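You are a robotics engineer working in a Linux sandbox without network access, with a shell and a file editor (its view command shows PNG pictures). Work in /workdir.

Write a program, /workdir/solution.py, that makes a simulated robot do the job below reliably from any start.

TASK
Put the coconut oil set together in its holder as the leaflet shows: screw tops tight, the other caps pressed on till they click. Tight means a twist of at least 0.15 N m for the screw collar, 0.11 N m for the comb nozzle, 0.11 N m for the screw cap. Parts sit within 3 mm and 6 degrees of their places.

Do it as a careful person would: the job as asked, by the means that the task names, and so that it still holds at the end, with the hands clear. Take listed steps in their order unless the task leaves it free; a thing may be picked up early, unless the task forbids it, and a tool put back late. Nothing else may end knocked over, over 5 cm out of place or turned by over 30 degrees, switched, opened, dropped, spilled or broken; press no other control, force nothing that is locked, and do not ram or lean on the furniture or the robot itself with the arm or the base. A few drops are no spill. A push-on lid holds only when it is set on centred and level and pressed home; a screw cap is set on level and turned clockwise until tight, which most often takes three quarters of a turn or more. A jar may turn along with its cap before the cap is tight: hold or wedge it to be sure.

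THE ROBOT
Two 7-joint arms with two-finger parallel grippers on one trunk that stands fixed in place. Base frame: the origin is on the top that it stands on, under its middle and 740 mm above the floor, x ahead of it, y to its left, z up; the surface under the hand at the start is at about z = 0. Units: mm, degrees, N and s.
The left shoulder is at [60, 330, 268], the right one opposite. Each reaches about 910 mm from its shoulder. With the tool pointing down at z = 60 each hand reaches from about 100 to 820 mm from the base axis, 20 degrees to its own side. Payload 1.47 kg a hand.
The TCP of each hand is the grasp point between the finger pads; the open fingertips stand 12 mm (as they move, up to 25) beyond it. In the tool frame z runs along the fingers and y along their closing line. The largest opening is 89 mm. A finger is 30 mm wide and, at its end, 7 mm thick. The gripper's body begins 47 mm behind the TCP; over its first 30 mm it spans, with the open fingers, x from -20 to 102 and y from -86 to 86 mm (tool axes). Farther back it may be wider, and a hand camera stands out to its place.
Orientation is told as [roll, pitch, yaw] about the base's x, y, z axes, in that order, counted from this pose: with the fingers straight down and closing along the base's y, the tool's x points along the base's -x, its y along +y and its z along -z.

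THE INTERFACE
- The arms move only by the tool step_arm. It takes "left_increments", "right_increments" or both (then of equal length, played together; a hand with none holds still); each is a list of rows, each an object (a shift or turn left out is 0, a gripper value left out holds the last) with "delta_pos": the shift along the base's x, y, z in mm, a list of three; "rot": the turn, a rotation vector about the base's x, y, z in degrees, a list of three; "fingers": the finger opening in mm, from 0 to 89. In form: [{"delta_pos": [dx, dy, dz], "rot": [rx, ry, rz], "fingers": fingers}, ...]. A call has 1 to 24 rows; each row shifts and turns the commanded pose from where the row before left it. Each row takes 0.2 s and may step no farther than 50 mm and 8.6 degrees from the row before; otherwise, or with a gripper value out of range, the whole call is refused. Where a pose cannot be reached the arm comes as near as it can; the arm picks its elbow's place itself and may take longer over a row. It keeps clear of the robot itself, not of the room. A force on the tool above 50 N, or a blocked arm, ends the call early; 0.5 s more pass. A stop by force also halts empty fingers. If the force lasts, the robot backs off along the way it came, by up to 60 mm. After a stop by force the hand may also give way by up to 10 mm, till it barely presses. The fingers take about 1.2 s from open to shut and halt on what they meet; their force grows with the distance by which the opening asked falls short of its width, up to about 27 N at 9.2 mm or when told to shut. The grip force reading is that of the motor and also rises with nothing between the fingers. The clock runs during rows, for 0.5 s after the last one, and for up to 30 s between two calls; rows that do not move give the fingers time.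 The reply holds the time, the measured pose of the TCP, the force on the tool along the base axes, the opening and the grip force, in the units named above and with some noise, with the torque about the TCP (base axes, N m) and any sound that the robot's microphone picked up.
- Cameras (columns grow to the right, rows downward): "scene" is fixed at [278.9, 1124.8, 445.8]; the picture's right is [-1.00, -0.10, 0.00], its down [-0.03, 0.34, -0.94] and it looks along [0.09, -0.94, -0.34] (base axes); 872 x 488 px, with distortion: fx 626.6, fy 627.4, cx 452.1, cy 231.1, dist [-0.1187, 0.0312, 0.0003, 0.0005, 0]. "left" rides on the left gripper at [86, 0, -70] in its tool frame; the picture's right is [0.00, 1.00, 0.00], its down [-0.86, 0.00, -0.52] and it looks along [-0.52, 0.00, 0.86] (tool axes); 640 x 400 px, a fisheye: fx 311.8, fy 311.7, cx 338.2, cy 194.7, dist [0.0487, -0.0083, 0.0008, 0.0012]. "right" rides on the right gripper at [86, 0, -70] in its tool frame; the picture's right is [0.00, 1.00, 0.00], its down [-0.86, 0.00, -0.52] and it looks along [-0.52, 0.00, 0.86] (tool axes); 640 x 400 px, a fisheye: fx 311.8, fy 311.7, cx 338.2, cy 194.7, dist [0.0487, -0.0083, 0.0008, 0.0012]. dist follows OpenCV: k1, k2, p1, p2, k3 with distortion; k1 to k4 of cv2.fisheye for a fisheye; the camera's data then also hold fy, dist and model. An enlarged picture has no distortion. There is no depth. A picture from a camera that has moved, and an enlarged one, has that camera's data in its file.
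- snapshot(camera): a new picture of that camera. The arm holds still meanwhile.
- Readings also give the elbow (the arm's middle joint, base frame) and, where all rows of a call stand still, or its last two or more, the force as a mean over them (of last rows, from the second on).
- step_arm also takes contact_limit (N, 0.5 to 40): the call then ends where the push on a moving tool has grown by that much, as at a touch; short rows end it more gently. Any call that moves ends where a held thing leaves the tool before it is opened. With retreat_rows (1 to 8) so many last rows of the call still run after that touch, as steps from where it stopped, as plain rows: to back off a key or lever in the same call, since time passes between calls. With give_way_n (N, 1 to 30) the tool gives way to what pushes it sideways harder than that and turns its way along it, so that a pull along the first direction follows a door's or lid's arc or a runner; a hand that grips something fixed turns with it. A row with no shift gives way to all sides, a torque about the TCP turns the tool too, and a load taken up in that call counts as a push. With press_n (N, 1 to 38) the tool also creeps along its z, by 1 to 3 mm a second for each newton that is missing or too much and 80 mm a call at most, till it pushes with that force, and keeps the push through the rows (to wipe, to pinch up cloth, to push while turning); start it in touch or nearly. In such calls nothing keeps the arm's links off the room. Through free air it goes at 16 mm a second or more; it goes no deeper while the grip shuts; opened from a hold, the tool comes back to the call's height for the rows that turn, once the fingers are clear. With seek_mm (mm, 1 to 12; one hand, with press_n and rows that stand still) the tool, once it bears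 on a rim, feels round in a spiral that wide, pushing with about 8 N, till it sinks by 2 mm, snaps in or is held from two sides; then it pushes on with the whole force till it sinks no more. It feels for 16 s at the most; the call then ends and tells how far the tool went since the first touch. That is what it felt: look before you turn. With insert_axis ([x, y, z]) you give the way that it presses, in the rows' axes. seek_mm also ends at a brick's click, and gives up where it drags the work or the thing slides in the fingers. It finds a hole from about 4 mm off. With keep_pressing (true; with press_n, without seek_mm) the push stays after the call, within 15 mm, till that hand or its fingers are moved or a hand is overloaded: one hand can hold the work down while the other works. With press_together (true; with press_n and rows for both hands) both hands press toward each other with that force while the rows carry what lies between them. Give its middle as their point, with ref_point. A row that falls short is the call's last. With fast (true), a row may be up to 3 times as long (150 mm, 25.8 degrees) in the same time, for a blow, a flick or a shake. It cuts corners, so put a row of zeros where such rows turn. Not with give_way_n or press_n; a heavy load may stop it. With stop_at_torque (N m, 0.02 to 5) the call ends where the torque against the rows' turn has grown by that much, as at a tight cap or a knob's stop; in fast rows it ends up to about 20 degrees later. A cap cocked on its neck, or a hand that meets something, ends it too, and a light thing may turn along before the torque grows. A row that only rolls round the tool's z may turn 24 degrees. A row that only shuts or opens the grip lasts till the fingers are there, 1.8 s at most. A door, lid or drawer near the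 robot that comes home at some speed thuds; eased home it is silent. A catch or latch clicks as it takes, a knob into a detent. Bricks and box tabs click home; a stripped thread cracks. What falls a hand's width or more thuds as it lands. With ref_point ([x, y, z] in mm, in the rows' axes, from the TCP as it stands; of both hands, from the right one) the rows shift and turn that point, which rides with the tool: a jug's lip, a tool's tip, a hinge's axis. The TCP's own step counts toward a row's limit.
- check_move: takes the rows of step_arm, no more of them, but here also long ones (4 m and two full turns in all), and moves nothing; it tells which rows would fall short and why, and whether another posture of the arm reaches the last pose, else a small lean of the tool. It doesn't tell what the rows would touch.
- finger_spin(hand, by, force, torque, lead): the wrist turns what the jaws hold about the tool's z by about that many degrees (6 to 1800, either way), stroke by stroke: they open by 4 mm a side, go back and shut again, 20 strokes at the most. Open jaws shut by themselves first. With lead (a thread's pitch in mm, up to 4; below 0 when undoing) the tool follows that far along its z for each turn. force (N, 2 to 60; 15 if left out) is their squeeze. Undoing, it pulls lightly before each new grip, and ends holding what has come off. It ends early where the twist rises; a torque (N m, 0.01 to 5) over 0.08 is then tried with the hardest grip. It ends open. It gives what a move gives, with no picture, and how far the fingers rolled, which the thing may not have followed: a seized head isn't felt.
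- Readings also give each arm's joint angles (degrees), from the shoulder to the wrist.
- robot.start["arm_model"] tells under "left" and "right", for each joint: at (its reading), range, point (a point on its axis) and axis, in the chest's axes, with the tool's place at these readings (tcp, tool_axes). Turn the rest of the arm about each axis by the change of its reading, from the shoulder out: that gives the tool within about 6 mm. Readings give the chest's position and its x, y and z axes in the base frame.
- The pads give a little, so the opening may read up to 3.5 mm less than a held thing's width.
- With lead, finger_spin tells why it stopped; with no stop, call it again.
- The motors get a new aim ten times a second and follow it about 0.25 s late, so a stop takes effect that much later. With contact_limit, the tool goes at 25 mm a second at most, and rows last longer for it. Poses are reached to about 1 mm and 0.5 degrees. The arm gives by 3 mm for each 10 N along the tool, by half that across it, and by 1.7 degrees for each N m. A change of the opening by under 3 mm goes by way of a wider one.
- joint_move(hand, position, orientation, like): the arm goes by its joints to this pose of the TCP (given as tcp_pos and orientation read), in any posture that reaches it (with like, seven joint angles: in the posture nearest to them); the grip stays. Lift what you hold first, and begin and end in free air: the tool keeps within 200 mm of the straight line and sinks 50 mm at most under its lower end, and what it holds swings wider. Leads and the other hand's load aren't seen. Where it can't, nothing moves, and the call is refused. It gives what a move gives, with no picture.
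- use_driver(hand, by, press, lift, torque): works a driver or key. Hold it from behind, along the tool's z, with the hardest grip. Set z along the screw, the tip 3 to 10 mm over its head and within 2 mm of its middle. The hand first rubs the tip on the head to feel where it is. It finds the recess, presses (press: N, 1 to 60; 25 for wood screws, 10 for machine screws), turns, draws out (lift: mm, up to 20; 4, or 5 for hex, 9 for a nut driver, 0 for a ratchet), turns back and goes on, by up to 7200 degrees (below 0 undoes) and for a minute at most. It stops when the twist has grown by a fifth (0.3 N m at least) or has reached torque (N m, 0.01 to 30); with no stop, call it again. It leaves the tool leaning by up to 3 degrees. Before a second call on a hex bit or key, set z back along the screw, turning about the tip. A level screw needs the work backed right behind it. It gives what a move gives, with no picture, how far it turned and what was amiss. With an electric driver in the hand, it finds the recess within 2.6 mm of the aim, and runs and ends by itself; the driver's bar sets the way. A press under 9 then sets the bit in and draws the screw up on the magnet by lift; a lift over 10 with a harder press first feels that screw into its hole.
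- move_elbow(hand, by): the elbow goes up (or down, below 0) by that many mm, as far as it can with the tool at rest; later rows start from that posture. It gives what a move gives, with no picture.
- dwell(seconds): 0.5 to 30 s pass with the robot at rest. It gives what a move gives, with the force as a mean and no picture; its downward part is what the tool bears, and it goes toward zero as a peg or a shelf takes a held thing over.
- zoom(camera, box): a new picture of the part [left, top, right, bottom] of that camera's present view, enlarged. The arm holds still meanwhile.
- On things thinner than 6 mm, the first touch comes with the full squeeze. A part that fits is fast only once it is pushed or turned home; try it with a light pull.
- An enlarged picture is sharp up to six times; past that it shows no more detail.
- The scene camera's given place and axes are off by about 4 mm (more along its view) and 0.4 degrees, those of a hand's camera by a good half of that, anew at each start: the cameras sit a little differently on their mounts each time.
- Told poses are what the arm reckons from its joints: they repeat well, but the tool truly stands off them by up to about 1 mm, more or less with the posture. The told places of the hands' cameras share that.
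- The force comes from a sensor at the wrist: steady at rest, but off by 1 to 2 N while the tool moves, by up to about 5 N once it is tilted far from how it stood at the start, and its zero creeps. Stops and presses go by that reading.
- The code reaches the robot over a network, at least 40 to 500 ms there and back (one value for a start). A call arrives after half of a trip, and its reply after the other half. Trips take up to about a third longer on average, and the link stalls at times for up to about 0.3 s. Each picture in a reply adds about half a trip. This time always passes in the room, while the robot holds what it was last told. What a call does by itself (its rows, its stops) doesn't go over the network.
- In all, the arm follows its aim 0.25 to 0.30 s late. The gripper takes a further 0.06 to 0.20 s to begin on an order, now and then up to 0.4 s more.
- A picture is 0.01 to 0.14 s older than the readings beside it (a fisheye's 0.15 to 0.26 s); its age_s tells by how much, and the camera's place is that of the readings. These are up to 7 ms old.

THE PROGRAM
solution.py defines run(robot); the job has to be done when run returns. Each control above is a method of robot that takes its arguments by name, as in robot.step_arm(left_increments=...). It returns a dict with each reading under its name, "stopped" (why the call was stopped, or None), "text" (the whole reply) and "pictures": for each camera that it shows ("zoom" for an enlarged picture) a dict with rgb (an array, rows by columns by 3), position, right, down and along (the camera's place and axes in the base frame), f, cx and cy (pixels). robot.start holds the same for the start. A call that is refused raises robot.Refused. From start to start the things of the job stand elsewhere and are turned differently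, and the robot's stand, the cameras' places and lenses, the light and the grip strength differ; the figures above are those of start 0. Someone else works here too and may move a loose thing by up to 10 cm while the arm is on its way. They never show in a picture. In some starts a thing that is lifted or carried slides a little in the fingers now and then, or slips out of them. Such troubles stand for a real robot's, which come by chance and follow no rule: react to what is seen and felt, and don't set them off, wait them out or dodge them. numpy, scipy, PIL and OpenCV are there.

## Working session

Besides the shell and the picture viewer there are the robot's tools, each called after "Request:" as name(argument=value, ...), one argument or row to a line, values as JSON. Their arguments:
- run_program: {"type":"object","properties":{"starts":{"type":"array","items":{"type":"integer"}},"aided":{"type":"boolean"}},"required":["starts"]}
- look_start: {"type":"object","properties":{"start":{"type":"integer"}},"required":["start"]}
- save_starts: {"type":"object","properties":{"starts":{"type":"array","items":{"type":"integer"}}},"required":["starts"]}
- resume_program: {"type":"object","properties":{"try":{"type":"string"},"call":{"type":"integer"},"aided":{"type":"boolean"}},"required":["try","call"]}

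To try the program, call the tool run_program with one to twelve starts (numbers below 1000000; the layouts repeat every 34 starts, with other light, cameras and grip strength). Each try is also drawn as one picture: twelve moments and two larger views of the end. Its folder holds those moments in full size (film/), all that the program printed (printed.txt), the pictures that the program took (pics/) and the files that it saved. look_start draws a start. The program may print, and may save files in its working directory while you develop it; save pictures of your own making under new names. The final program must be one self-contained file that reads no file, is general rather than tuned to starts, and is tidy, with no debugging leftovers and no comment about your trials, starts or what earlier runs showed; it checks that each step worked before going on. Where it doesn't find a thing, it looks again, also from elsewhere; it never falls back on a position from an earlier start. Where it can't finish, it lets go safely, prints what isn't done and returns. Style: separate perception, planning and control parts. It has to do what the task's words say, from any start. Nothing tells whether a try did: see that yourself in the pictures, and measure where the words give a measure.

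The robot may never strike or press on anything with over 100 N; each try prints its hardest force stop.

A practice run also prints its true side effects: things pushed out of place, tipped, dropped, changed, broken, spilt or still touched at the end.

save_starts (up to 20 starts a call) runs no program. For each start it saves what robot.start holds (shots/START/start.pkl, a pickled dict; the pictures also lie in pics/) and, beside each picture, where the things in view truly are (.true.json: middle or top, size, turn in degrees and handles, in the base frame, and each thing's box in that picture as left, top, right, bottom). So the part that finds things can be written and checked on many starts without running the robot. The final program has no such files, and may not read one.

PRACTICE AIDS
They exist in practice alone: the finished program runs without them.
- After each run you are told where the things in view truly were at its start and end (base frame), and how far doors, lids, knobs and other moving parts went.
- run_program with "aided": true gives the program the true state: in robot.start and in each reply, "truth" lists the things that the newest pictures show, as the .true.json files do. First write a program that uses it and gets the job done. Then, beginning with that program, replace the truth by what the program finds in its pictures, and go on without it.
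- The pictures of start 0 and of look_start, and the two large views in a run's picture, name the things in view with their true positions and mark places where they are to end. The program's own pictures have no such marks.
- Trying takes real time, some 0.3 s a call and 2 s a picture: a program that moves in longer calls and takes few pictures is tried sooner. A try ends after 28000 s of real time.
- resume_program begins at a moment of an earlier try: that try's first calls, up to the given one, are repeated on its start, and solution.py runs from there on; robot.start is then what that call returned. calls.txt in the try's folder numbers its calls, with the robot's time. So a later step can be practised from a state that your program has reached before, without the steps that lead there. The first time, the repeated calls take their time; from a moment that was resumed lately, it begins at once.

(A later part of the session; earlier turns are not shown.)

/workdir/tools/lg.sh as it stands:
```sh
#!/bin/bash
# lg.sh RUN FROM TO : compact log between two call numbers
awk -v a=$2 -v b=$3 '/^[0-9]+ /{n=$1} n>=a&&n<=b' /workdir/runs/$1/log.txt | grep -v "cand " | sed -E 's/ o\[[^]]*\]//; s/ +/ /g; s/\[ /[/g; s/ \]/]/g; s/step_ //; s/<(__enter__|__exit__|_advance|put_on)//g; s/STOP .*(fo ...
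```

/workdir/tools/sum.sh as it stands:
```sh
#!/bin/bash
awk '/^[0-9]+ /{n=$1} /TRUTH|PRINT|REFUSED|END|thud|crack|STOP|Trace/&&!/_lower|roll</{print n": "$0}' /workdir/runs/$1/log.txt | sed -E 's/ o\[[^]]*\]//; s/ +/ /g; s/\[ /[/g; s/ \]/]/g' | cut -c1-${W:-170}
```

```bash
cd /workdir; for s in 30 33 2 9; do echo "== $s"; W=110 tools/sum.sh 034_start$s | grep -v "TRUTH\|REFUSED\|thud" | uniq -f1 -c; done
```

```text
== 30
      2 31: PRINT the left arm finds no way
      1 59: PRINT DROP brown [304.8 309. 194.9]
      1 59: PRINT brown bottle: dropped
      1 84: PRINT brown bottle: it is not where it was
      1 204: PRINT DROP pump [351.3 162.9 214.9]
      1 204: PRINT pump: dropped
      1 252: PRINT DROP roller [71.7 -73.6 159.7]
      1 252: PRINT roller ball insert: dropped
      1 318: PRINT DROP cap [250.2 165.7 160.5]
      1 318: PRINT screw cap: dropped
      1 346: PRINT screw cap: it stands otherwise than it seemed from afar
      1 352: 352 672s step_ r fingers<_grip<take p[337.7 -80.1 33.6] F[-0.9 0.3 2.9] Mz -0.03 w 0.0 STOP stopped in ro
      1 354: PRINT screw cap: the fingers did not get it
      1 382: PRINT screw cap: it is not where it was
      8 390: PRINT screw cap: no arm can get at it
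      1 418: PRINT DEADEND the screw cap does not get home
      1 429: PRINT DROP collar [390. 223.1 172.2]
      1 429: PRINT screw collar: dropped
      1 532: PRINT DROP nozzle [404.5 253.4 182.1]
      1 532: PRINT comb nozzle: dropped
      1 616: PRINT tip cap: it is not where it was
      1 630: PRINT DROP tip [396.3 151.6 150.2]
      1 630: PRINT tip cap: dropped
      1 666: PRINT DROP button [171.8 84. 150.3]
      1 666: PRINT pump button: dropped
      1 678: 678 1283s step_ r line<_grip<take p[181.2 267.7 59.] F[-0.1 -0.8 2.] Mz 0.00 w 29.6 STOP stopped in row 3
      1 679: PRINT pump button: the right arm was stopped on its way
      1 705: PRINT pump button: it is not where it was
      1 795: END calls 795 pics 208 cpu 224 real 1901 MB 272
== 33
      1 67: PRINT DROP white [89.6 121.5 204.2]
      1 67: PRINT white bottle: dropped
      1 95: 95 150s step_ r _hovering<__exit__<take p[325.3 -538.3 152.2] F[0.3 -0.1 0.2] Mz 0.02 w 0.0 STOP stopped i
      1 97: PRINT white bottle: it slipped out of the fingers
      1 147: PRINT DROP blue [67.5 -119.9 182.8]
      1 147: PRINT blue bottle: dropped
      1 173: PRINT blue bottle: it stands otherwise than it seemed from afar
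      1 253: 253 460s step_ r _hovering<__enter__<set_down p[368.2 -304.4 155.6] F[0.2 0. 0.4] Mz 0.01 w 24.4 HEARD th
      1 254: PRINT DROP roller [368.3 -304.5 155.6]
      1 254: PRINT roller ball insert: dropped
      1 316: PRINT screw cap: it slipped out of the fingers
      1 329: PRINT screw cap: the fingers did not get it
      2 338: PRINT screw cap: it is not where it was
      1 379: PRINT screw cap: it stands otherwise than it seemed from afar
      1 385: 385 700s step_ l fingers<_grip<take p[409.6 -247.7 61.1] F[2.3 0.2 0.] Mz -0.01 w 0.0 STOP stopped in row
      3 387: PRINT screw cap: the fingers did not get it
      1 432: PRINT screw cap: it is not where it was
      1 445: PRINT screw cap: no arm can get at it
      1 473: PRINT screw cap: it stands otherwise than it seemed from afar
      1 479: PRINT screw cap: it is not where it was
      1 479: PRINT DEADEND the screw cap does not get home
      1 488: PRINT DROP collar [636.2 -261. 149.8]
      1 488: PRINT screw collar: dropped
      1 655: END calls 655 pics 184 cpu 174 real 1407 MB 279
== 2
      1 40: PRINT DROP brown [176.5 -25. 206.6]
      1 40: PRINT brown bottle: dropped
      1 110: PRINT DROP blue [269.7 -20.4 182.8]
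      1 110: PRINT blue bottle: dropped
      1 175: PRINT DROP pump [465.1 -268.4 210.9]
      1 175: PRINT pump: dropped
      1 224: PRINT DROP roller [388.7 -190.5 157.8]
      1 224: PRINT roller ball insert: dropped
      6 242: PRINT roller ball insert: it has slid in the fingers
      1 327: PRINT DEADEND the roller ball insert does not get home
      1 381: PRINT DROP nozzle [337.1 -85.8 151.7]
      1 381: PRINT comb nozzle: dropped
      1 472: PRINT DROP tip [235.8 -285.5 149.9]
      1 472: PRINT tip cap: dropped
      1 509: PRINT DROP button [328.6 -201.5 188.7]
      1 509: PRINT pump button: dropped
      1 574: PRINT DROP hood [347.7 -137.2 163.2]
      1 574: PRINT pump hood: dropped
      1 631: END calls 631 pics 136 cpu 130 real 1370 MB 280
== 9
      1 46: PRINT DROP brown [592.8 538.7 193.5]
      1 46: PRINT brown bottle: dropped
      1 183: 183 316s step_ r _hovering<__enter__<set_down p[214.1 29.1 191.9] F[0.1 0. -0.4] Mz 0.02 w 36.0 HEARD thu
      1 184: PRINT DROP collar [214.1 29. 191.8]
      1 184: PRINT screw collar: dropped
      2 253: PRINT the left arm finds no way
      1 417: PRINT DEADEND the screw collar is not to be found
      1 488: END calls 488 pics 234 cpu 369 real 1431 MB 279
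```

```bash
cd /workdir && for s in 13; do echo "== $s"; W=110 tools/sum.sh 034_start$s | grep -v "TRUTH\|REFUSED\|thud" | uniq -f1 -c; done; cat tools/dbg.py
```

```text
== 13
      1 46: PRINT DROP brown [414.5 348.6 193.1]
      1 46: PRINT brown bottle: dropped
      1 93: PRINT brown bottle: it is not where it was
      1 243: PRINT the left arm finds no way
      2 262: PRINT brown bottle: it is not where it was
      1 431: PRINT the left arm finds no way
      1 452: PRINT brown bottle: it is not where it was
      1 526: PRINT the left arm finds no way
      1 546: PRINT brown bottle: it is not where it was
      2 620: PRINT the left arm finds no way
      1 783: PRINT DEADEND the brown bottle is not to be found
      1 864: 864 2041s step_ r line<_grip<take p[64.9 83.4 70.1] F[-0.2 1.1 1.2] Mz 0.09 w 36.3 STOP stopped in row 3 
      1 865: PRINT screw cap: the right arm was stopped on its way
      1 871: 871 2057s step_ r line<_grip<take p[65. 83.1 70.] F[-0.6 1. 1.8] Mz 0.06 w 36.3 STOP stopped in row 3 (ri
      1 872: PRINT screw cap: the right arm was stopped on its way
      1 878: 878 2073s step_ r line<_grip<take p[64.5 83.4 69.3] F[-0.7 0.7 1.6] Mz 0.07 w 36.3 STOP stopped in row 3 
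      1 879: PRINT screw cap: the right arm was stopped on its way
      1 885: 885 2088s step_ r line<_grip<take p[65.3 83. 70.1] F[-0.6 1. 1.1] Mz 0.08 w 36.3 STOP stopped in row 3 (r
      1 886: PRINT screw cap: the right arm was stopped on its way
      1 903: PRINT screw cap: no arm can get at it
      1 912: PRINT screw cap: it is not where it was
      1 932: 932 2182s step_ r line<_hovering<__enter__ p[154.1 86.5 106.8] F[0.3 1. 1.3] Mz 0.07 w 37.2 STOP stopped 
      1 933: PRINT screw cap: the right arm was stopped on its way
      1 947: PRINT screw cap: the fingers did not get it
      1 956: 956 2227s step_ l line<_hovering<__enter__ p[166.7 85.1 99.9] F[-0.2 0.2 0.3] Mz -0.03 w 37.2 STOP stoppe
      1 957: PRINT screw cap: the left arm was stopped on its way
      1 969: 969 2250s step_ r line<_hovering<__enter__ p[118.1 89.4 108.5] F[-0.6 0.5 0.5] Mz 0.05 w 36.7 STOP stoppe
      1 970: PRINT screw cap: the right arm was stopped on its way
      1 985: 985 2281s step_ l line<_hovering<__enter__ p[138.6 72.3 111.2] F[-0.1 0.1 1.3] Mz -0.04 w 37.2 STOP stopp
      1 986: PRINT screw cap: the left arm was stopped on its way
      1 986: PRINT DEADEND the screw cap does not get home
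      1 991: PRINT comb nozzle: it is not where it was
      1 1065: 1065 2416s step_ l _hovering<__enter__<fit p[332.3 179.9 190.8] F[-0.4 -0.2 0.2] Mz -0.05 w 21.6 HEARD t
      1 1066: PRINT DROP tip [332.3 180. 190.8]
      1 1066: PRINT tip cap: dropped
      1 1080: PRINT tip cap: the fingers did not get it
      1 1090: PRINT tip cap: it is not where it was
      1 1132: END calls 1132 pics 649 cpu 1389 real 3779 MB 286
# ---------------------------------------------------------------- development harness
import pickle as _pk, time as _time, sys as _sys, traceback as _tb, resource as _res
np.set_printoptions(precision=1,suppress=True,linewidth=220)
_log=open('log.txt','w',buffering=1); _print=print
def log(*a): _print(*a,file=_log)
def print(*a): _print(*a); log('PRINT',*a)
_NAMES={'marble bottle holder':'holder','brown square bottle':'brown','white square bottle':'white','blue square bottle':'blue','pump':'pump','screw collar':'collar','pump button':'button','pump hood':'hood','comb nozzle':'nozzle','tip cap':'tip','roller ball insert':'roller','screw cap':'cap','leaflet':'leaflet'}
class _D: n=0; pics=0; truth={}; world=None; crew=None; data=open('data.pkl','wb'); t0=_time.time()
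def _stack(skip=2):
    f=_sys._getframe(skip); out=[]
    while f and f.f_code.co_name!='run' and len(out)<9:
        if not f.f_code.co_name.startswith(('<','_w')) and f.f_code.co_name not in('call','play'): out.append(f.f_code.co_name)
        f=f.f_back
    return '<'.join(out[:3])
def _truth(tr):
    if isinstance(tr,dict): tr=tr.get('things',tr)
    for t in tr:
        if t['name'] in _NAMES:
            n=_NAMES[t['name']]; o=_D.truth.get(n)
            if o and np.linalg.norm(np.subtract(o['centre'],t['centre']))>4 and not(_D.crew and _D.crew.load and _D.crew.load.name==n): log('   TRUTH moved',n,np.array(o['centre']),'->',np.array(t['centre']),t['foot_top_z'],t['yaw'])
            _D.truth[n]=t
def _tp(n):
    t=_D.truth.get(n)
    if not t: return None
    P=Pose.upright([*t['centre'][:2],t['foot_top_z'][0]],t['yaw'])
    return P@Pose([-3.5,0,0]) if n=='nozzle' else P
_call=Link.call
def _wcall(self,name,**k):
    if _D.n==0 and 'truth' in self.robot.start: _truth(self.robot.start['truth'])
    try: r=_call(self,name,**k)
    except Trouble as t: log('REFUSED',name,t,k if name!='step_arm' else ''); raise
    _D.n+=1
    h=k.get('hand') or k.get('camera') or ('left' if 'left_increments' in k else 'right' if 'right_increments' in k else '')
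    s=f"{_D.n} {r.get('time',0):.0f}s {name[:5]} {h[:1]} {_stack()}"
    if name in('step_arm','joint_move'):
        s+=f" p{np.array(r[h+'_tcp_pos'])} o{np.array(r[h+'_orientation'])} F{np.array(r.get(h+'_mean force',r[h+'_ft_force']))} Mz {r[h+'_wrist_torque'][2]:.2f} w {r[h+'_opening']}"
        if name=='joint_move': s+=f" dq {np.abs(np.array(r[h+'_joint angles'])-k['like']).max():.0f}"
        c=_D.crew
        if c and c.load and c.load.hand==h and PARTS[c.load.name].onto in c.world.places:
            m=(c.arms[h].pose@c.load.grip).p-c.world.seat(c.load.name).p
            if np.abs(m).max()<40: s+=f' miss{m}'
    if r.get('heard'): s+=f" HEARD {r['heard']}"
    if r.get('stopped'): s+=' STOP '+r['stopped'][:150]
    if 'truth' in r: _truth(r['truth'])
    for c,d in r.get('pictures',{}).items():
        _D.pics+=1; s+=f' pic{_D.pics}'
        d={k2:v for k2,v in d.items() if k2!='rgb'}; d.update(n=_D.n,tag=_stack(),cam=h,png=cv2.imencode('.png',r['pictures'][c]['rgb'][...,:3],[cv2.IMWRITE_PNG_COMPRESSION,1])[1],state={k2:v for k2,v in self.state.items() if k2 not in('pictures','text','truth','arm_model')},T=dict(_D.truth))
        c=_D.crew
        if c: d.update(P={n:(v.p,v.R) for n,v in c.world.places.items()},mounts={h2:(e.mount.p,e.mount.R) for h2,e in c.eyes.items()},tints={h2:e.tint for h2,e in c.eyes.items()},load=c.load and (c.load.hand,c.load.name,c.load.grip.p,c.load.grip.R))
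        _pk.dump(d,_D.data); _D.data.flush()
    log(s); return r
Link.call=_wcall
_cinit=Crew.__init__
def _wcinit(self,robot): _cinit(self,robot); _D.crew=self
Crew.__init__=_wcinit
def _name(shape): return next((n for n,v in SHAPES.items() if v is shape),'fingers')
def _err(n,pose,axes):
    t=_tp(n)
    if not t: return ''
    return f' true{(pose.p-t.p)@axes}'+(f' {wrap(pose.yaw-t.yaw,YAW_PERIODS.get(n,360)):.1f}' if n in YAW_PERIODS or n in('nozzle','leaflet') else '')
_find=Fitter.find
def _wfind(self,pose,*a,**k):
    f=_find(self,pose,*a,**k); n=_name(self.shape); st=_stack()
    if 'identify' not in st: log(f'   fit {n} {st} sup {f.support:.2f}/{f.count} d{(f.pose.p-pose.p)@self.axes} r{turn_vector(f.pose.R@pose.R.T)@self.axes}'+_err(n,f.pose,self.axes))
    return f
Fitter.find=_wfind
_bears=CloseUp.bears_out
def _wbears(self,n,fit,covers):
    r=_bears(self,n,fit,covers); log(f'   bears {n} {_stack()} {r} sup {fit.support:.2f}/{fit.count} col {self.colour_share(n,fit.pose,covers):.2f} tilt {fit.pose.tilt:.0f} at{fit.pose.p}'+_err(n,fit.pose,np.eye(3))); return r
CloseUp.bears_out=_wbears
_cand=Survey.candidates
def _wcand(self,n,*a,**k):
    r=_cand(self,n,*a,**k); t=_tp(n if n!='block' else 'pump')
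    log(f'   cand {n}',*[f'{s:.2f}'+(f'({np.linalg.norm((P.p-t.p)[:2]):.0f})' if t else str(P.p[:2].round())) for s,P in r]); return r
Survey.candidates=_wcand
def _wrap_run(run):
    def wrapped(robot):
        try: run(robot)
        except Exception: log(_tb.format_exc()); _print(_tb.format_exc()[-600:])
        log('END calls',_D.n,'pics',_D.pics,'cpu',round(_time.process_time()),'real',round(_time.time()-_D.t0),'MB',_res.getrusage(0).ru_maxrss//1024)
    return wrapped
if 'run' in globals(): run=_wrap_run(run)
```

```bash
cd /workdir && W=170 tools/lg.sh 034_start13 44 110 | grep -v "cand\|joint" | cut -c1-170 | head -90
```

```text
44 59s l _hovering<take p[402.5 330.4 194.] F[0.1 0.1 -1.8] Mz -0.01 w 42.0
 TRUTH moved nozzle [311. 438. 36.] -> [251. 515. 9.] [-13.0, 32.0] 70.0
45 60s l _hovering<set_down p[414.6 348.7 193.2] F[0.2 0.1 -0.3] Mz 0.00 w 50.8
46 62s l fingers<_hovering p[414.5 348.6 193.1] F[-0. -0. -0.1] Mz -0.01 w 0.0
PRINT DROP brown [414.5 348.6 193.1]
PRINT brown bottle: dropped
47 63s l fingers<check_load p[414.5 348.6 193.1] F[-0. -0. -0.1] Mz 0.00 w 49.9
48 0s snaps s view<search<_find pic31
49 0s snaps l glance<view<search pic32
50 0s snaps r glance<view<search pic33
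51 0s zoom l look<_close_up<_examine pic34
 fit brown track<_standing<_anyhow sup 0.07/280 d[0.5 0.9 0.] r[0. 0. 6.6] true[32.1 -10.9 0.] -31.4
 fit brown track<_standing<_anyhow sup 0.26/272 d[-10.9 4.3 -0.] r[0. 0. 7.5] true[20.8 -7.4 -0.] -0.5
 fit brown track<_standing<_anyhow sup 0.13/273 d[1.2 1.4 0.] r[0. 0. -1.2] true[32.9 -10.4 0.] 20.8
 fit brown track<_fallen<_anyhow sup 0.57/237 d[3.3 0.9 0.] r[-0. 0. -0.5] true[43.4 -11.6 21.8] -15.1
 fit brown track<_fallen<_anyhow sup 0.30/276 d[0.1 -1.1 0.] r[0. 0. -2.7] true[12.1 -7.3 9.7] 1.9
 fit brown track<_fallen<_anyhow sup 0.36/267 d[2.2 -0.4 0.] r[0. 0. -0.1] true[-28.2 4.8 21.8] 42.6
 fit brown track<_fallen<_anyhow sup 0.22/274 d[1.8 -0.3 -0.] r[-0. -0. -0.2] true[-18.9 1.3 11.5] -4.4
 fit brown track<_fallen<_anyhow sup 0.35/235 d[7.2 -0.2 0.] r[0. -0. 0.8] true[56. -9.7 44.3] 0.9
 fit brown track<_fallen<_anyhow sup 0.53/239 d[2.6 -1.3 0.] r[0. -0. -0.6] true[43.2 -12.7 22.] -11.3
 bears brown identify<_examine<search False sup 0.37/269 col 0.24 tilt 90 at[311.5 455.7 21.] true[-20.5 24.7 21.] -0.2
52 0s zoom l look<_close_up<_examine pic35
 fit brown track<_standing<_anyhow sup 0.15/274 d[15.5 1.3 0.] r[0. 0. 19.3] true[-75.4 -391.8 0.] -18.7
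 fit brown track<_standing<_anyhow sup 0.15/276 d[15.8 1. 0.] r[0. 0. -9.2] true[-75.1 -392.1 0.] -17.2
 fit brown track<_standing<_anyhow sup 0.09/276 d[-8.2 11.8 0.] r[0. 0. -2.8] true[-99.1 -381.3 0.] 19.2
 fit brown track<_fallen<_anyhow sup 0.17/217 d[1.8 3.7 0.] r[-0. 0. 0.5] true[-53.7 -332.3 27.5] -42.1
 fit brown track<_fallen<_anyhow sup 0.25/204 d[2.4 4.5 0.] r[-0. 0. 1.8] true[-39.4 -345.7 27.] -34.6
 fit brown track<_fallen<_anyhow sup 0.20/275 d[0.1 0.4 0.] r[0. -0. -0.] true[-89. -379. 17.] -20.2
 fit brown track<_fallen<_anyhow sup 0.21/278 d[-1.2 -1.3 0.] r[-0. 0. -0.1] true[-76.7 -391.5 18.1] -17.3
 fit brown track<_fallen<_anyhow sup 0.37/198 d[-0.2 -0.1 0.] r[-0. -0. 0.1] true[-35.3 -346.7 47.8] -14.0
 fit brown track<_fallen<_anyhow sup 0.32/227 d[-1.8 -2.5 0.] r[-0. 0. 0.1] true[-56.2 -334.2 46.9] -21.0
 bears brown identify<_examine<search False sup 0.15/271 col 0.11 tilt 90 at[56.2 120.5 21.] true[-275.8 -310.5 21.] -7.7
53 0s zoom l look<_close_up<_examine pic36
 bears brown identify<_examine<search False sup 0.16/225 col 0.10 tilt 0 at[159.4 174.2 4.4] true[-172.6 -256.8 4.4] -17.4
55 0s snaps l glance<view<search pic37
56 0s zoom l look<_close_up<_examine pic38
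 fit brown track<_standing<_anyhow sup 0.12/275 d[2.7 10.8 0.] r[0. 0. -18.4] true[31.2 29. 0.] 33.6
 fit brown track<_standing<_anyhow sup 0.20/272 d[3.2 13.9 -0.] r[0. 0. 17.1] true[31.6 32.2 -0.] 9.1
 fit brown track<_standing<_anyhow sup 0.23/276 d[1.6 11.5 0.] r[0. 0. -13.7] true[30. 29.7 0.] 8.3
 fit brown track<_fallen<_anyhow sup 0.25/268 d[-3.3 4.3 -0.] r[0. 0. 3.9] true[62.7 53.8 18.5] 3.8
 fit brown track<_fallen<_anyhow sup 0.34/277 d[-1.1 1.9 0.] r[-0. 0. 0.2] true[-26.5 -20.8 17.4] 1.1
 fit brown track<_fallen<_anyhow sup 0.25/271 d[0.2 5.3 0.] r[-0. 0. -3.1] true[-47.5 -38.9 44.8] 11.8
 fit brown track<_fallen<_anyhow sup 0.46/273 d[0.7 1. 0.] r[0. -0. 0.1] true[-22.4 -20.1 21.] -16.6
 fit brown track<_fallen<_anyhow sup 0.45/236 d[-4.5 6.6 0.] r[0. -0. 6.8] true[26.6 28.4 52.2] 14.5
 fit brown track<_fallen<_anyhow sup 0.74/241 d[1.3 2.3 0.] r[0. -0. 0.3] true[35.7 25.2 21.] -5.4
 bears brown identify<_examine<search False sup 0.41/272 col 0.36 tilt 90 at[310.3 455. 21.] true[-21.7 24. 21.] -0.0
58 0s snaps l glance<view<search pic39
59 0s zoom l look<_close_up<_examine pic40
 fit brown track<_standing<_anyhow sup 0.07/277 d[-0.7 -7.1 0.] r[0. 0. -0.6] true[-19. -11.9 0.] -38.6
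 fit brown track<_standing<_anyhow sup 0.20/285 d[4.6 -5.1 0.] r[0. 0. 7.6] true[-13.7 -9.9 0.] -0.4
 fit brown track<_standing<_anyhow sup 0.09/283 d[13.5 13.9 0.] r[0. 0. 10.9] true[-4.9 9.1 0.] 32.9
 fit brown track<_fallen<_anyhow sup 0.46/258 d[0. 0.1 0.] r[0. -0. -0.1] true[-58.1 -14.6 21.3] 0.7
 fit brown track<_fallen<_anyhow sup 0.30/246 d[6.8 7.8 0.] r[0. -0. 5.1] true[46. 22.1 48.5] 0.9
 fit brown track<_fallen<_anyhow sup 0.22/275 d[0.3 0.2 0.] r[0. -0. 0.2] true[-73.3 -25.2 10.3] 43.3
 fit brown track<_fallen<_anyhow sup 0.77/250 d[0.3 0.7 0.] r[-0. 0. 0.1] true[43. 8.7 21.6] 22.3
 fit brown track<_fallen<_anyhow sup 0.34/243 d[-0.1 0.2 0.] r[-0. 0. 0.1] true[42.2 20.1 46.4] -3.0
 fit brown track<_fallen<_anyhow sup 0.77/250 d[0.3 0.7 0.] r[0. 0. 0.1] true[43. 8.7 21.6] 22.4
 bears brown identify<_examine<search True sup 0.44/258 col 0.05 tilt 90 at[294.2 477.6 21.] true[-37.8 46.6 21.] -0.3
60 102s l fingers<take p[431.3 503.5 250.1] F[-0.2 -0. -0.1] Mz 0.00 w 56.1
62 107s l line<_hovering p[331.6 428.9 83.4] F[-0.1 0.2 0.] Mz 0.00 w 56.1
63 0s zoom l look<_look_at<_aim_at pic41
 fit brown track<_aim_at<_grip sup 0.39/253 d[0.1 1.2 0.] r[0. 0. -0.4] true[-59.8 -0.2 21.] -0.6
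64 110s l line<_grip<take p[332.9 429.3 31.] F[-0.1 0.1 -0.2] Mz 0.00 w 56.1
65 112s l fingers<_grip<take p[332.9 429.2 31.] F[-0.2 0.2 0.1] Mz -0.02 w 42.0
66 114s l _hovering<take p[332.2 429.4 152.5] F[0. 0.1 -1.8] Mz 0.00 w 42.0
69 122s l line<_hovering p[270.9 58.3 65.9] F[0.1 0. -1.6] Mz 0.00 w 42.0
70 126s l _lower<set_down p[271.5 57.5 30.7] F[-0.2 -0.1 0.1] Mz -0.02 w 42.0 STOP force on the tool changed
71 127s l bear<_release<set_down p[271.5 57.5 30.7] F[-0.2 -0.1 0.1] Mz 0.00 w 42.0
72 128s l fingers<_release<set_down p[271.5 57.6 30.7] F[-0.2 0. 0.] Mz 0.00 w 54.3
73 130s l _hovering<set_down p[270.6 57.8 153.5] F[-0.1 0. -0.4] Mz -0.01 w 54.3
74 132s r fingers<take p[415.1 -124.9 377.7] F[-0. -0.5 0.2] Mz -0.01 w 56.1
77 143s r line<_hovering p[243.9 57.2 70.] F[0. -0.4 0.2] Mz 0.05 w 56.1
78 0s zoom r look<_look_at<_aim_at pic42
 fit brown track<_aim_at<_grip sup 0.51/272 d[0.5 -0.1 0.] r[0. 0. 0.2] true[59.8 0.4 21.] 0.4
79 146s r line<_grip<take p[284.5 57.4 33.4] F[0. -0.5 0.3] Mz 0.07 w 56.1
80 148s r fingers<_grip<take p[284.4 57.3 33.5] F[0. -0.4 0.5] Mz 0.04 w 42.0
81 150s r _hovering<take p[244.2 57.1 155.8] F[-0.1 -0.3 -1.] Mz 0.05 w 42.0
84 159s r line<_hovering p[140. 67.7 84.3] F[0.2 -0.5 -1.2] Mz -0.04 w 42.0
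85 163s r _lower<set_down p[140.4 67.3 46.5] F[0. -0.3 -1.3] Mz -0.04 w 42.0
86 164s r bear<_release<set_down p[140.3 67.1 46.] F[0.1 -0.7 -1.5] Mz -0.07 w 42.0
 TRUTH moved brown [130. 61. 56.] -> [130. 62. 44.] [0.0, 88.0] 120.0
87 165s r fingers<_release<set_down p[140.3 67.2 46.1] F[0.1 -0.5 -0.2] Mz -0.03 w 54.3
88 167s r _hovering<set_down p[140.3 67.3 171.8] F[0.1 -0.4 -0.2] Mz -0.03 w 54.3
89 168s r fingers<take p[140.2 67.6 171.7] F[0.2 -0.4 -0.] Mz -0.04 w 56.3
91 173s r line<_hovering p[129.4 60.3 129.] F[-0.3 -0.3 0.2] Mz -0.01 w 56.3
92 0s zoom r look<_look_at<_aim_at pic43
 fit brown track<_aim_at<_grip sup 0.26/273 d[-4.7 -0.6 0.] r[0. 0. -0.2] true[-5.9 -1.2 -0.1] -0.4
93 175s r _hovering<take p[129.6 60.5 193.6] F[0.3 -0.4 -0.2] Mz -0.02 w 56.3
PRINT brown bottle: it is not where it was
94 0s snaps s view<search<_find pic44
```

```bash
cd /workdir && cat tools/rv.py tools/inh.py tools/lg.sh
```

```text
"""rv.py RUN pic[:name,name] ... -> view/a.png ; names are drawn at the believed place, NAME! at the true one"""
from side import *
import os
def pics(run):
    f=open(glob.glob(f'/workdir/runs/{run}*/data.pkl')[0] if '_' not in run else f'/workdir/runs/{run}/data.pkl','rb'); out=[None]
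    while True:
        try: out.append(pickle.load(f))
        except Exception: return out
def tp(d,n):
    t=d['T'][n]; P=Pose.upright([*t['centre'][:2],t['foot_top_z'][0]],t['yaw']); return P@Pose([-3.5,0,0]) if n=='nozzle' else P
def closeup(d):
    d['rgb']=cv2.imdecode(d['png'],1); h=d['cam']
    if h=='scene': return CloseUp(Picture(d),None,Pose(),50)
    if h+'_opening' not in d['state']: return CloseUp(Picture(d),d['tints'][h],Picture(d).pose@Pose(*d['mounts'][h]).inverse(),50)
    T=tool(d,h); return CloseUp(Picture(d,T@Pose(*d['mounts'][h])),d['tints'][h],T,d['state'][h+'_opening'])
def places(d):
    P={n:Pose(*v) for n,v in d['P'].items()}
    if d['load']: h,n,p,R=d['load']; P[n]=tool(d,h)@Pose(p,R)
    return P
if __name__=='__main__':
    ims=[];labs=[]; scale=float(os.environ.get('S',.6))
    for a in sys.argv[1:]:
        if '_' in a: D=pics(a); continue
        k,names=(a.split(':')+[''])[:2]; d=D[int(k)]; v=closeup(d); P=places(d)
        ims.append(draw(v.picture,[(SHAPES[n.strip('!')],tp(d,n[:-1]) if n[-1]=='!' else P[n]) for n in names.split(',') if n],v.hand,count=150)); labs.append(a)
    cv2.imwrite('/workdir/view/a.png',montage(ims,min(len(ims),int(os.environ.get('C',3))),scale,labs))
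from rv import *
def aims(runs):
    for run in runs:
        for k,d in enumerate(pics(run)):
            if d and '_take_aim' in d['tag'] and d['load']:
                if run[:3]<'027':
                    h=d['cam']; p,R=d['mounts'][h]; d['mounts'][h]=(p+[0,0,.7],R)
                yield run,k,d
def runs(*pre): return [os.path.basename(os.path.dirname(f)) for a in pre for f in sorted(glob.glob(f'/workdir/runs/{a}*/data.pkl'))]
if __name__=='__main__':
  out=[]
  for run,k,d in aims(runs(*sys.argv[1:])):
    v=closeup(d); P=places(d); n=d['load'][1]; T=tp(d,n); ax=v.axes
    a=v.in_hand(n,P[n]); b=v.fitter(n,[]).find(P[n],(4,0,4,0,0,0),.6,(4,1,4,0,0,n in POCKETS)); c=v.slid(n,P[n])
    f=lambda r:f"{r.support:.2f} d{((r.pose.p-P[n].p)@ax).round(1)} e{((r.pose.p-T.p)@ax).round(1)}"
    out.append(f"{n:6} {run[1:3]}/{run[9:]:2} {k:2} {f(a)} | {f(b)} | {c.support:.2f} t{c.pose.tilt:.1f}")
  print(*sorted(out),sep='\n')
#!/bin/bash
# lg.sh RUN FROM TO : compact log between two call numbers
awk -v a=$2 -v b=$3 '/^[0-9]+ /{n=$1} n>=a&&n<=b' /workdir/runs/$1/log.txt | grep -v "cand " | sed -E 's/ o\[[^]]*\]//; s/ +/ /g; s/\[ /[/g; s/ \]/]/g; s/step_ //; s/<(__enter__|__exit__|_advance|put_on)//g; s/STOP .*(force on the tool changed|torque grew|left the tool|blocked).*/STOP \1/' | cut -c1-${W:-150}
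```

```bash
cd /workdir && W=150 tools/lg.sh 034_start2 224 262 | grep -v "cand\|joint\|_standing\|_fallen\|snaps" | cut -c1-150 | head -60
```

```text
224 393s r fingers<_hovering p[388.7 -190.5 157.8] F[0.4 0.4 0.2] Mz 0.00 w 0.0
PRINT DROP roller [388.7 -190.5 157.8]
PRINT roller ball insert: dropped
225 395s r fingers<check_load p[388.7 -190.5 157.8] F[0.4 0.3 0.2] Mz -0.01 w 49.9
229 0s zoom r look<_close_up<_examine pic61
 bears roller identify<_examine<search True sup 0.60/193 col 1.00 tilt 0 at[377.9 -104.5 0.] true[0.9 -0.5 0.]
230 400s l fingers<take p[258.8 215.1 437.6] F[0.5 -0.2 0.7] Mz -0.01 w 29.3
233 408s l line<_hovering p[378. -104.1 63.9] F[0.3 -0.4 0.1] Mz -0.01 w 29.3
234 0s zoom l look<_look_at<_aim_at pic62
 fit roller track<_aim_at<_grip sup 0.54/199 d[0. -0.3 0.] r[0. 0. 0.] true[1. 0. 0.]
235 411s l line<_grip<take p[378.2 -104.7 32.2] F[0.1 -0.4 0.4] Mz 0.00 w 29.3
236 412s l fingers<_grip<take p[378.2 -104.6 32.2] F[-0.1 -0.4 0.6] Mz 0.00 w 14.9
237 414s l _hovering<take p[376.9 -104. 153.9] F[0.5 0.1 0.5] Mz 0.00 w 14.9
240 420s l line<_hovering p[285.2 -208.6 134.1] F[0.2 -0.2 -0.1] Mz 0.01 w 14.9 miss[0.2 -0.1 27.9]
241 0s zoom l look<_take_aim<fit pic63
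 fit roller in_hand<_take_aim<fit sup 0.21/189 d[0.4 0.2 0.] r[0. 0. 0.] true[0.9 -0. -0.1]
 fit roller in_hand<_take_aim<fit sup 0.23/189 d[-0.6 0.1 -1.2] r[0. 0. 0.] true[-0.1 -0.1 -1.3]
 fit roller slid<_take_aim<fit sup 0.25/175 d[3.1 0.1 5.7] r[-0. 6.4 -0.] true[3.5 -0.1 5.6]
242 422s l _hovering<fit p[284.9 -207.9 155.8] F[0.2 -0.5 0.1] Mz 0.01 w 14.9
PRINT roller ball insert: it has slid in the fingers
244 428s l line<_hovering p[295.6 -6. 62.3] F[0.3 -0.2 0.7] Mz 0.00 w 14.9
245 431s l _lower<set_down<_unload p[295.6 -5.9 32.2] F[0.9 -0.4 0.9] Mz -0.01 w 14.9 STOP force on the tool changed
246 432s l bear<_release<set_down p[295.6 -5.9 32.2] F[0.8 -0.4 0.8] Mz 0.00 w 14.9
247 433s l fingers<_release<set_down p[295.5 -5.9 32.1] F[0.7 -0.4 0.4] Mz 0.00 w 26.4
248 435s l _hovering<set_down p[295.7 -5.5 148.5] F[0.4 -0.2 0.] Mz -0.01 w 26.4
249 436s l fingers<take p[295.7 -5.6 148.] F[0.4 0. 0.2] Mz -0.01 w 34.3
251 442s l line<_hovering p[298.4 -10.9 63.7] F[0.8 -0.2 0.3] Mz 0.00 w 29.3
252 0s zoom l look<_look_at<_aim_at pic64
 fit roller track<_aim_at<_grip sup 0.53/200 d[-2. -0.2 0.] r[0. 0. 0.] true[1.1 -0.3 0.]
253 444s l line<_grip<take p[297.5 -9.3 32.7] F[0.5 -0.1 1.1] Mz 0.00 w 29.3
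254 446s l fingers<_grip<take p[297.5 -9.3 32.6] F[0.4 -0.2 0.9] Mz 0.00 w 14.9
255 448s l _hovering<take p[297.6 -8.9 154.6] F[0.4 -0.2 0.4] Mz 0.00 w 14.9
257 451s l line<_hovering p[285.1 -208.3 134.8] F[0.6 -0.1 0.7] Mz 0.00 w 14.9 miss[0. 0.3 28.2]
258 0s zoom l look<_take_aim<fit pic65
 fit roller in_hand<_take_aim<fit sup 0.24/188 d[0.2 0.1 0.] r[0. 0. 0.] true[1.1 -0.5 0.2]
 fit roller in_hand<_take_aim<fit sup 0.30/183 d[-1. 0. -1.4] r[0. 0. 0.] true[-0.1 -0.6 -1.2]
 fit roller slid<_take_aim<fit sup 0.27/174 d[2.8 0. 5.6] r[0.1 6.3 0.] true[3.7 -0.6 5.8]
259 453s l _hovering<fit p[284.8 -208.4 156.4] F[0.6 -0.2 0.3] Mz 0.00 w 14.9
PRINT roller ball insert: it has slid in the fingers
261 459s l line<_hovering p[295.8 -6.1 62.8] F[0.5 0.1 0.9] Mz -0.01 w 14.9
262 462s l _lower<set_down<_unload p[296.1 -6.6 33.] F[0.1 -0.4 0.8] Mz 0.00 w 14.9 STOP force on the tool changed
```

```bash
cd /workdir && W=150 tools/lg.sh 034_start33 300 480 | grep -v "cand\|joint\|_standing\|_fallen\|snaps\|False\|_close_up\|_hovering\|fingers<take" | cut -c1-150 | head -80
```

```text
300 560s l line<_insert<_bring_home p[227.5 -281.5 115.6] F[0.4 -0.1 0.4] Mz -0.01 w 14.8 miss[0. -0.4 9.2]
301 563s l _lower<_peck_in<_insert p[228. -281.3 106.9] F[0.1 0. -0.9] Mz -0.01 w 14.8 miss[0.6 -0.1 0.5] HEARD snap STOP force on the tool changed
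302 564s l bear<_release<_bring_home p[228. -281.4 107.2] F[0.1 0.2 -1.] Mz -0.02 w 14.8 miss[0.6 -0.2 0.8]
303 565s l fingers<_release<_bring_home p[227.3 -281.2 107.8] F[0.1 -0.3 -0.2] Mz -0.01 w 27.2
304 566s l line<_bring_home<fit p[227.7 -281.4 135.8] F[0.3 0.2 -0.4] Mz -0.01 w 27.2
305 0s zoom l look<_look_at<_inspect pic78
 fit roller seated<_inspect<_bring_home sup 0.82/187 d[-0.2 0.9 1.1] r[0. 0. 0.] true[-0.1 0.5 1.1]
312 0s zoom r look<_look_at<_aim_at pic79
 fit cap track<_aim_at<_grip sup 0.74/300 d[-0.7 -0.5 0.] r[0. 0. 0.] true[-0.2 -0.4 0.]
313 583s r line<_grip<take p[471.7 -427.7 32.6] F[0.3 0. 0.] Mz 0.01 w 36.4
314 584s r fingers<_grip<take p[471.6 -427.9 32.6] F[0.1 0.1 0.1] Mz 0.00 w 22.4
 TRUTH moved hood [412. -416. 17.] -> [408. -415. 17.] [0.0, 34.0] 135.0
PRINT screw cap: it slipped out of the fingers
317 589s r fingers<check_load p[471.7 -427.6 154.8] F[0.1 0.1 0.1] Mz 0.00 w 50.1
 bears cap identify<_examine<search True sup 0.71/300 col 0.34 tilt 90 at[452.8 -433.1 11.7] true[13.8 1.9 15.7]
325 0s zoom r look<_look_at<_aim_at pic84
 fit cap track<_aim_at<_grip sup 0.69/300 d[-0.2 0.3 0.] r[0. 0. 0.1] true[12. 7.1 15.7]
326 602s r line<_grip<take p[461.8 -440.1 26.] F[-0.1 0. 0.2] Mz 0.00 w 36.8
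 TRUTH moved hood [408. -415. 17.] -> [403. -413. 17.] [0.0, 34.0] 128.0
 TRUTH moved cap [439. -435. 12.] -> [430. -428. 11.] [-3.0, 26.0] -66.0
327 603s r fingers<_grip<take p[461.7 -440.2 26.] F[0. 0. 0.2] Mz 0.00 w 0.0
328 605s r fingers<_grip<take p[461.7 -440.1 25.9] F[0.1 0. 0.2] Mz 0.00 w 36.8
PRINT screw cap: the fingers did not get it
 bears cap identify<_examine<search True sup 0.59/266 col 0.62 tilt 61 at[442.1 -423.1 10.2] true[12.1 4.9 13.2]
337 0s zoom r look<_look_at<_aim_at pic89
 fit cap track<_aim_at<_grip sup 0.31/255 d[4. -0.6 0.] r[-0. 0. -20.9] true[17. 0.3 13.2]
PRINT screw cap: it is not where it was
 bears cap identify<_examine<search True sup 0.56/300 col 0.64 tilt 112 at[358.4 -189.6 53.2] true[-71.6 238.4 56.2]
358 0s zoom l look<_look_at<_aim_at pic102
 fit cap track<_aim_at<_grip sup 0.00/18 d[11. -10.7 0.] r[0. -0. 3.3] true[-235.8 -43.7 56.2]
PRINT screw cap: it is not where it was
 bears cap identify<_examine<search True sup 0.62/220 col 0.98 tilt 71 at[408.4 -215.4 43.] true[-21.6 212.6 46.]
378 0s zoom l look<_look_at<_aim_at pic113
 fit cap track<_aim_at<_grip sup 0.49/131 d[-5.5 -21.3 0.] r[-0. 0. 1.7] true[-212.1 33.2 46.]
PRINT screw cap: it stands otherwise than it seemed from afar
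383 0s zoom l look<_look_at<_aim_at pic114
 fit cap track<_aim_at<_grip sup 0.40/180 d[-0.3 1. 0.] r[0. -0. 1.2] true[-193.6 94.4 46.]
384 698s l line<_grip<take p[405.2 -248. 58.8] F[-0.2 0.2 -0.3] Mz 0.00 w 37.2
385 700s l fingers<_grip<take p[409.6 -247.7 61.1] F[2.3 0.2 0.] Mz -0.01 w 0.0 STOP left the tool
386 702s l fingers<_grip<take p[409.7 -247.6 61.1] F[0.3 -0.3 -0.4] Mz 0.00 w 36.8
PRINT screw cap: the fingers did not get it
 bears cap identify<_examine<search True sup 0.65/170 col 1.00 tilt 93 at[635.3 -199.3 13.1] true[205.3 228.7 16.1]
397 0s zoom r look<_look_at<_aim_at pic120
 fit cap track<_aim_at<_grip sup 0.40/154 d[-4.1 -2.9 0.] r[0. 0. 3.7] true[-256.8 172.1 16.1]
398 727s r line<_grip<take p[624.3 -207. 26.2] F[-0.1 0.2 0.1] Mz 0.01 w 50.8
 TRUTH moved leaflet [559. 15. 133.] -> [553. 28. 133.] [0.0, 265.0] -47.0
399 729s r fingers<_grip<take p[624.2 -207.1 26.3] F[0.1 -0.5 0.5] Mz 0.01 w 0.0
400 731s r fingers<_grip<take p[625. -207.5 26.1] F[-0.2 0.1 0.2] Mz 0.00 w 50.8
PRINT screw cap: the fingers did not get it
 bears cap identify<_examine<search True sup 0.54/129 col 1.00 tilt 90 at[611.8 -166. 11.7] true[181.8 262. 14.7]
413 0s zoom r look<_look_at<_aim_at pic128
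 fit cap track<_aim_at<_grip sup 0.77/105 d[4. 0.1 0.] r[0. -0. -0.3] true[322.5 -16.4 14.7]
414 756s r line<_grip<take p[610.7 -193. 30.] F[0. -0.1 0.3] Mz 0.01 w 68.8
 TRUTH moved leaflet [553. 28. 133.] -> [549. 43. 133.] [0.0, 265.0] -48.0
415 758s r fingers<_grip<take p[610.2 -193.5 31.1] F[-0.1 -0.8 1.4] Mz 0.02 w 0.0
416 760s r fingers<_grip<take p[610.2 -193.1 30.1] F[0.1 -0.3 0.3] Mz 0.03 w 68.8
PRINT screw cap: the fingers did not get it
 bears cap identify<_examine<search True sup 0.54/275 col 0.45 tilt 0 at[431.9 -428.3 0.] true[1.9 -0.3 3.]
431 0s zoom r look<_look_at<_aim_at pic137
 fit cap track<_aim_at<_grip sup 0.16/300 d[4.3 -5.3 0.] r[0. 0. 0.] true[6.1 -4.5 3.]
PRINT screw cap: it is not where it was
 bears cap identify<_examine<search True sup 0.63/141 col 0.27 tilt 90 at[405.4 342.9 11.7] true[-24.6 770.9 14.7]
PRINT screw cap: no arm can get at it
 bears cap identify<_examine<search True sup 0.60/241 col 0.97 tilt 108 at[395.1 -180.8 51.6] true[-34.9 247.2 54.6]
472 0s zoom l look<_look_at<_aim_at pic163
 fit cap track<_aim_at<_grip sup 0.56/200 d[6.8 -2.4 0.] r[-0. 0. 1.6] true[-236. 55.4 54.6]
PRINT screw cap: it stands otherwise than it seemed from afar
478 0s zoom r look<_look_at<_aim_at pic164
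 fit cap track<_aim_at<_grip sup 0.20/182 d[-9.6 -6.5 0.] r[-0. 0. -5.8] true[51.5 228.2 54.6]
PRINT screw cap: it is not where it was
PRINT DEADEND the screw cap does not get home
```

```bash
cd /workdir && rm -f view/a.png; S=0.45 C=4 python3 tools/rv.py 034_start33 84:cap 89:cap 102 113:cap 120:cap 128:cap 137:cap 034_start2 62:roller 63:roller 65:roller 034_start13 40 41:brown
```

```text
(no output)
```

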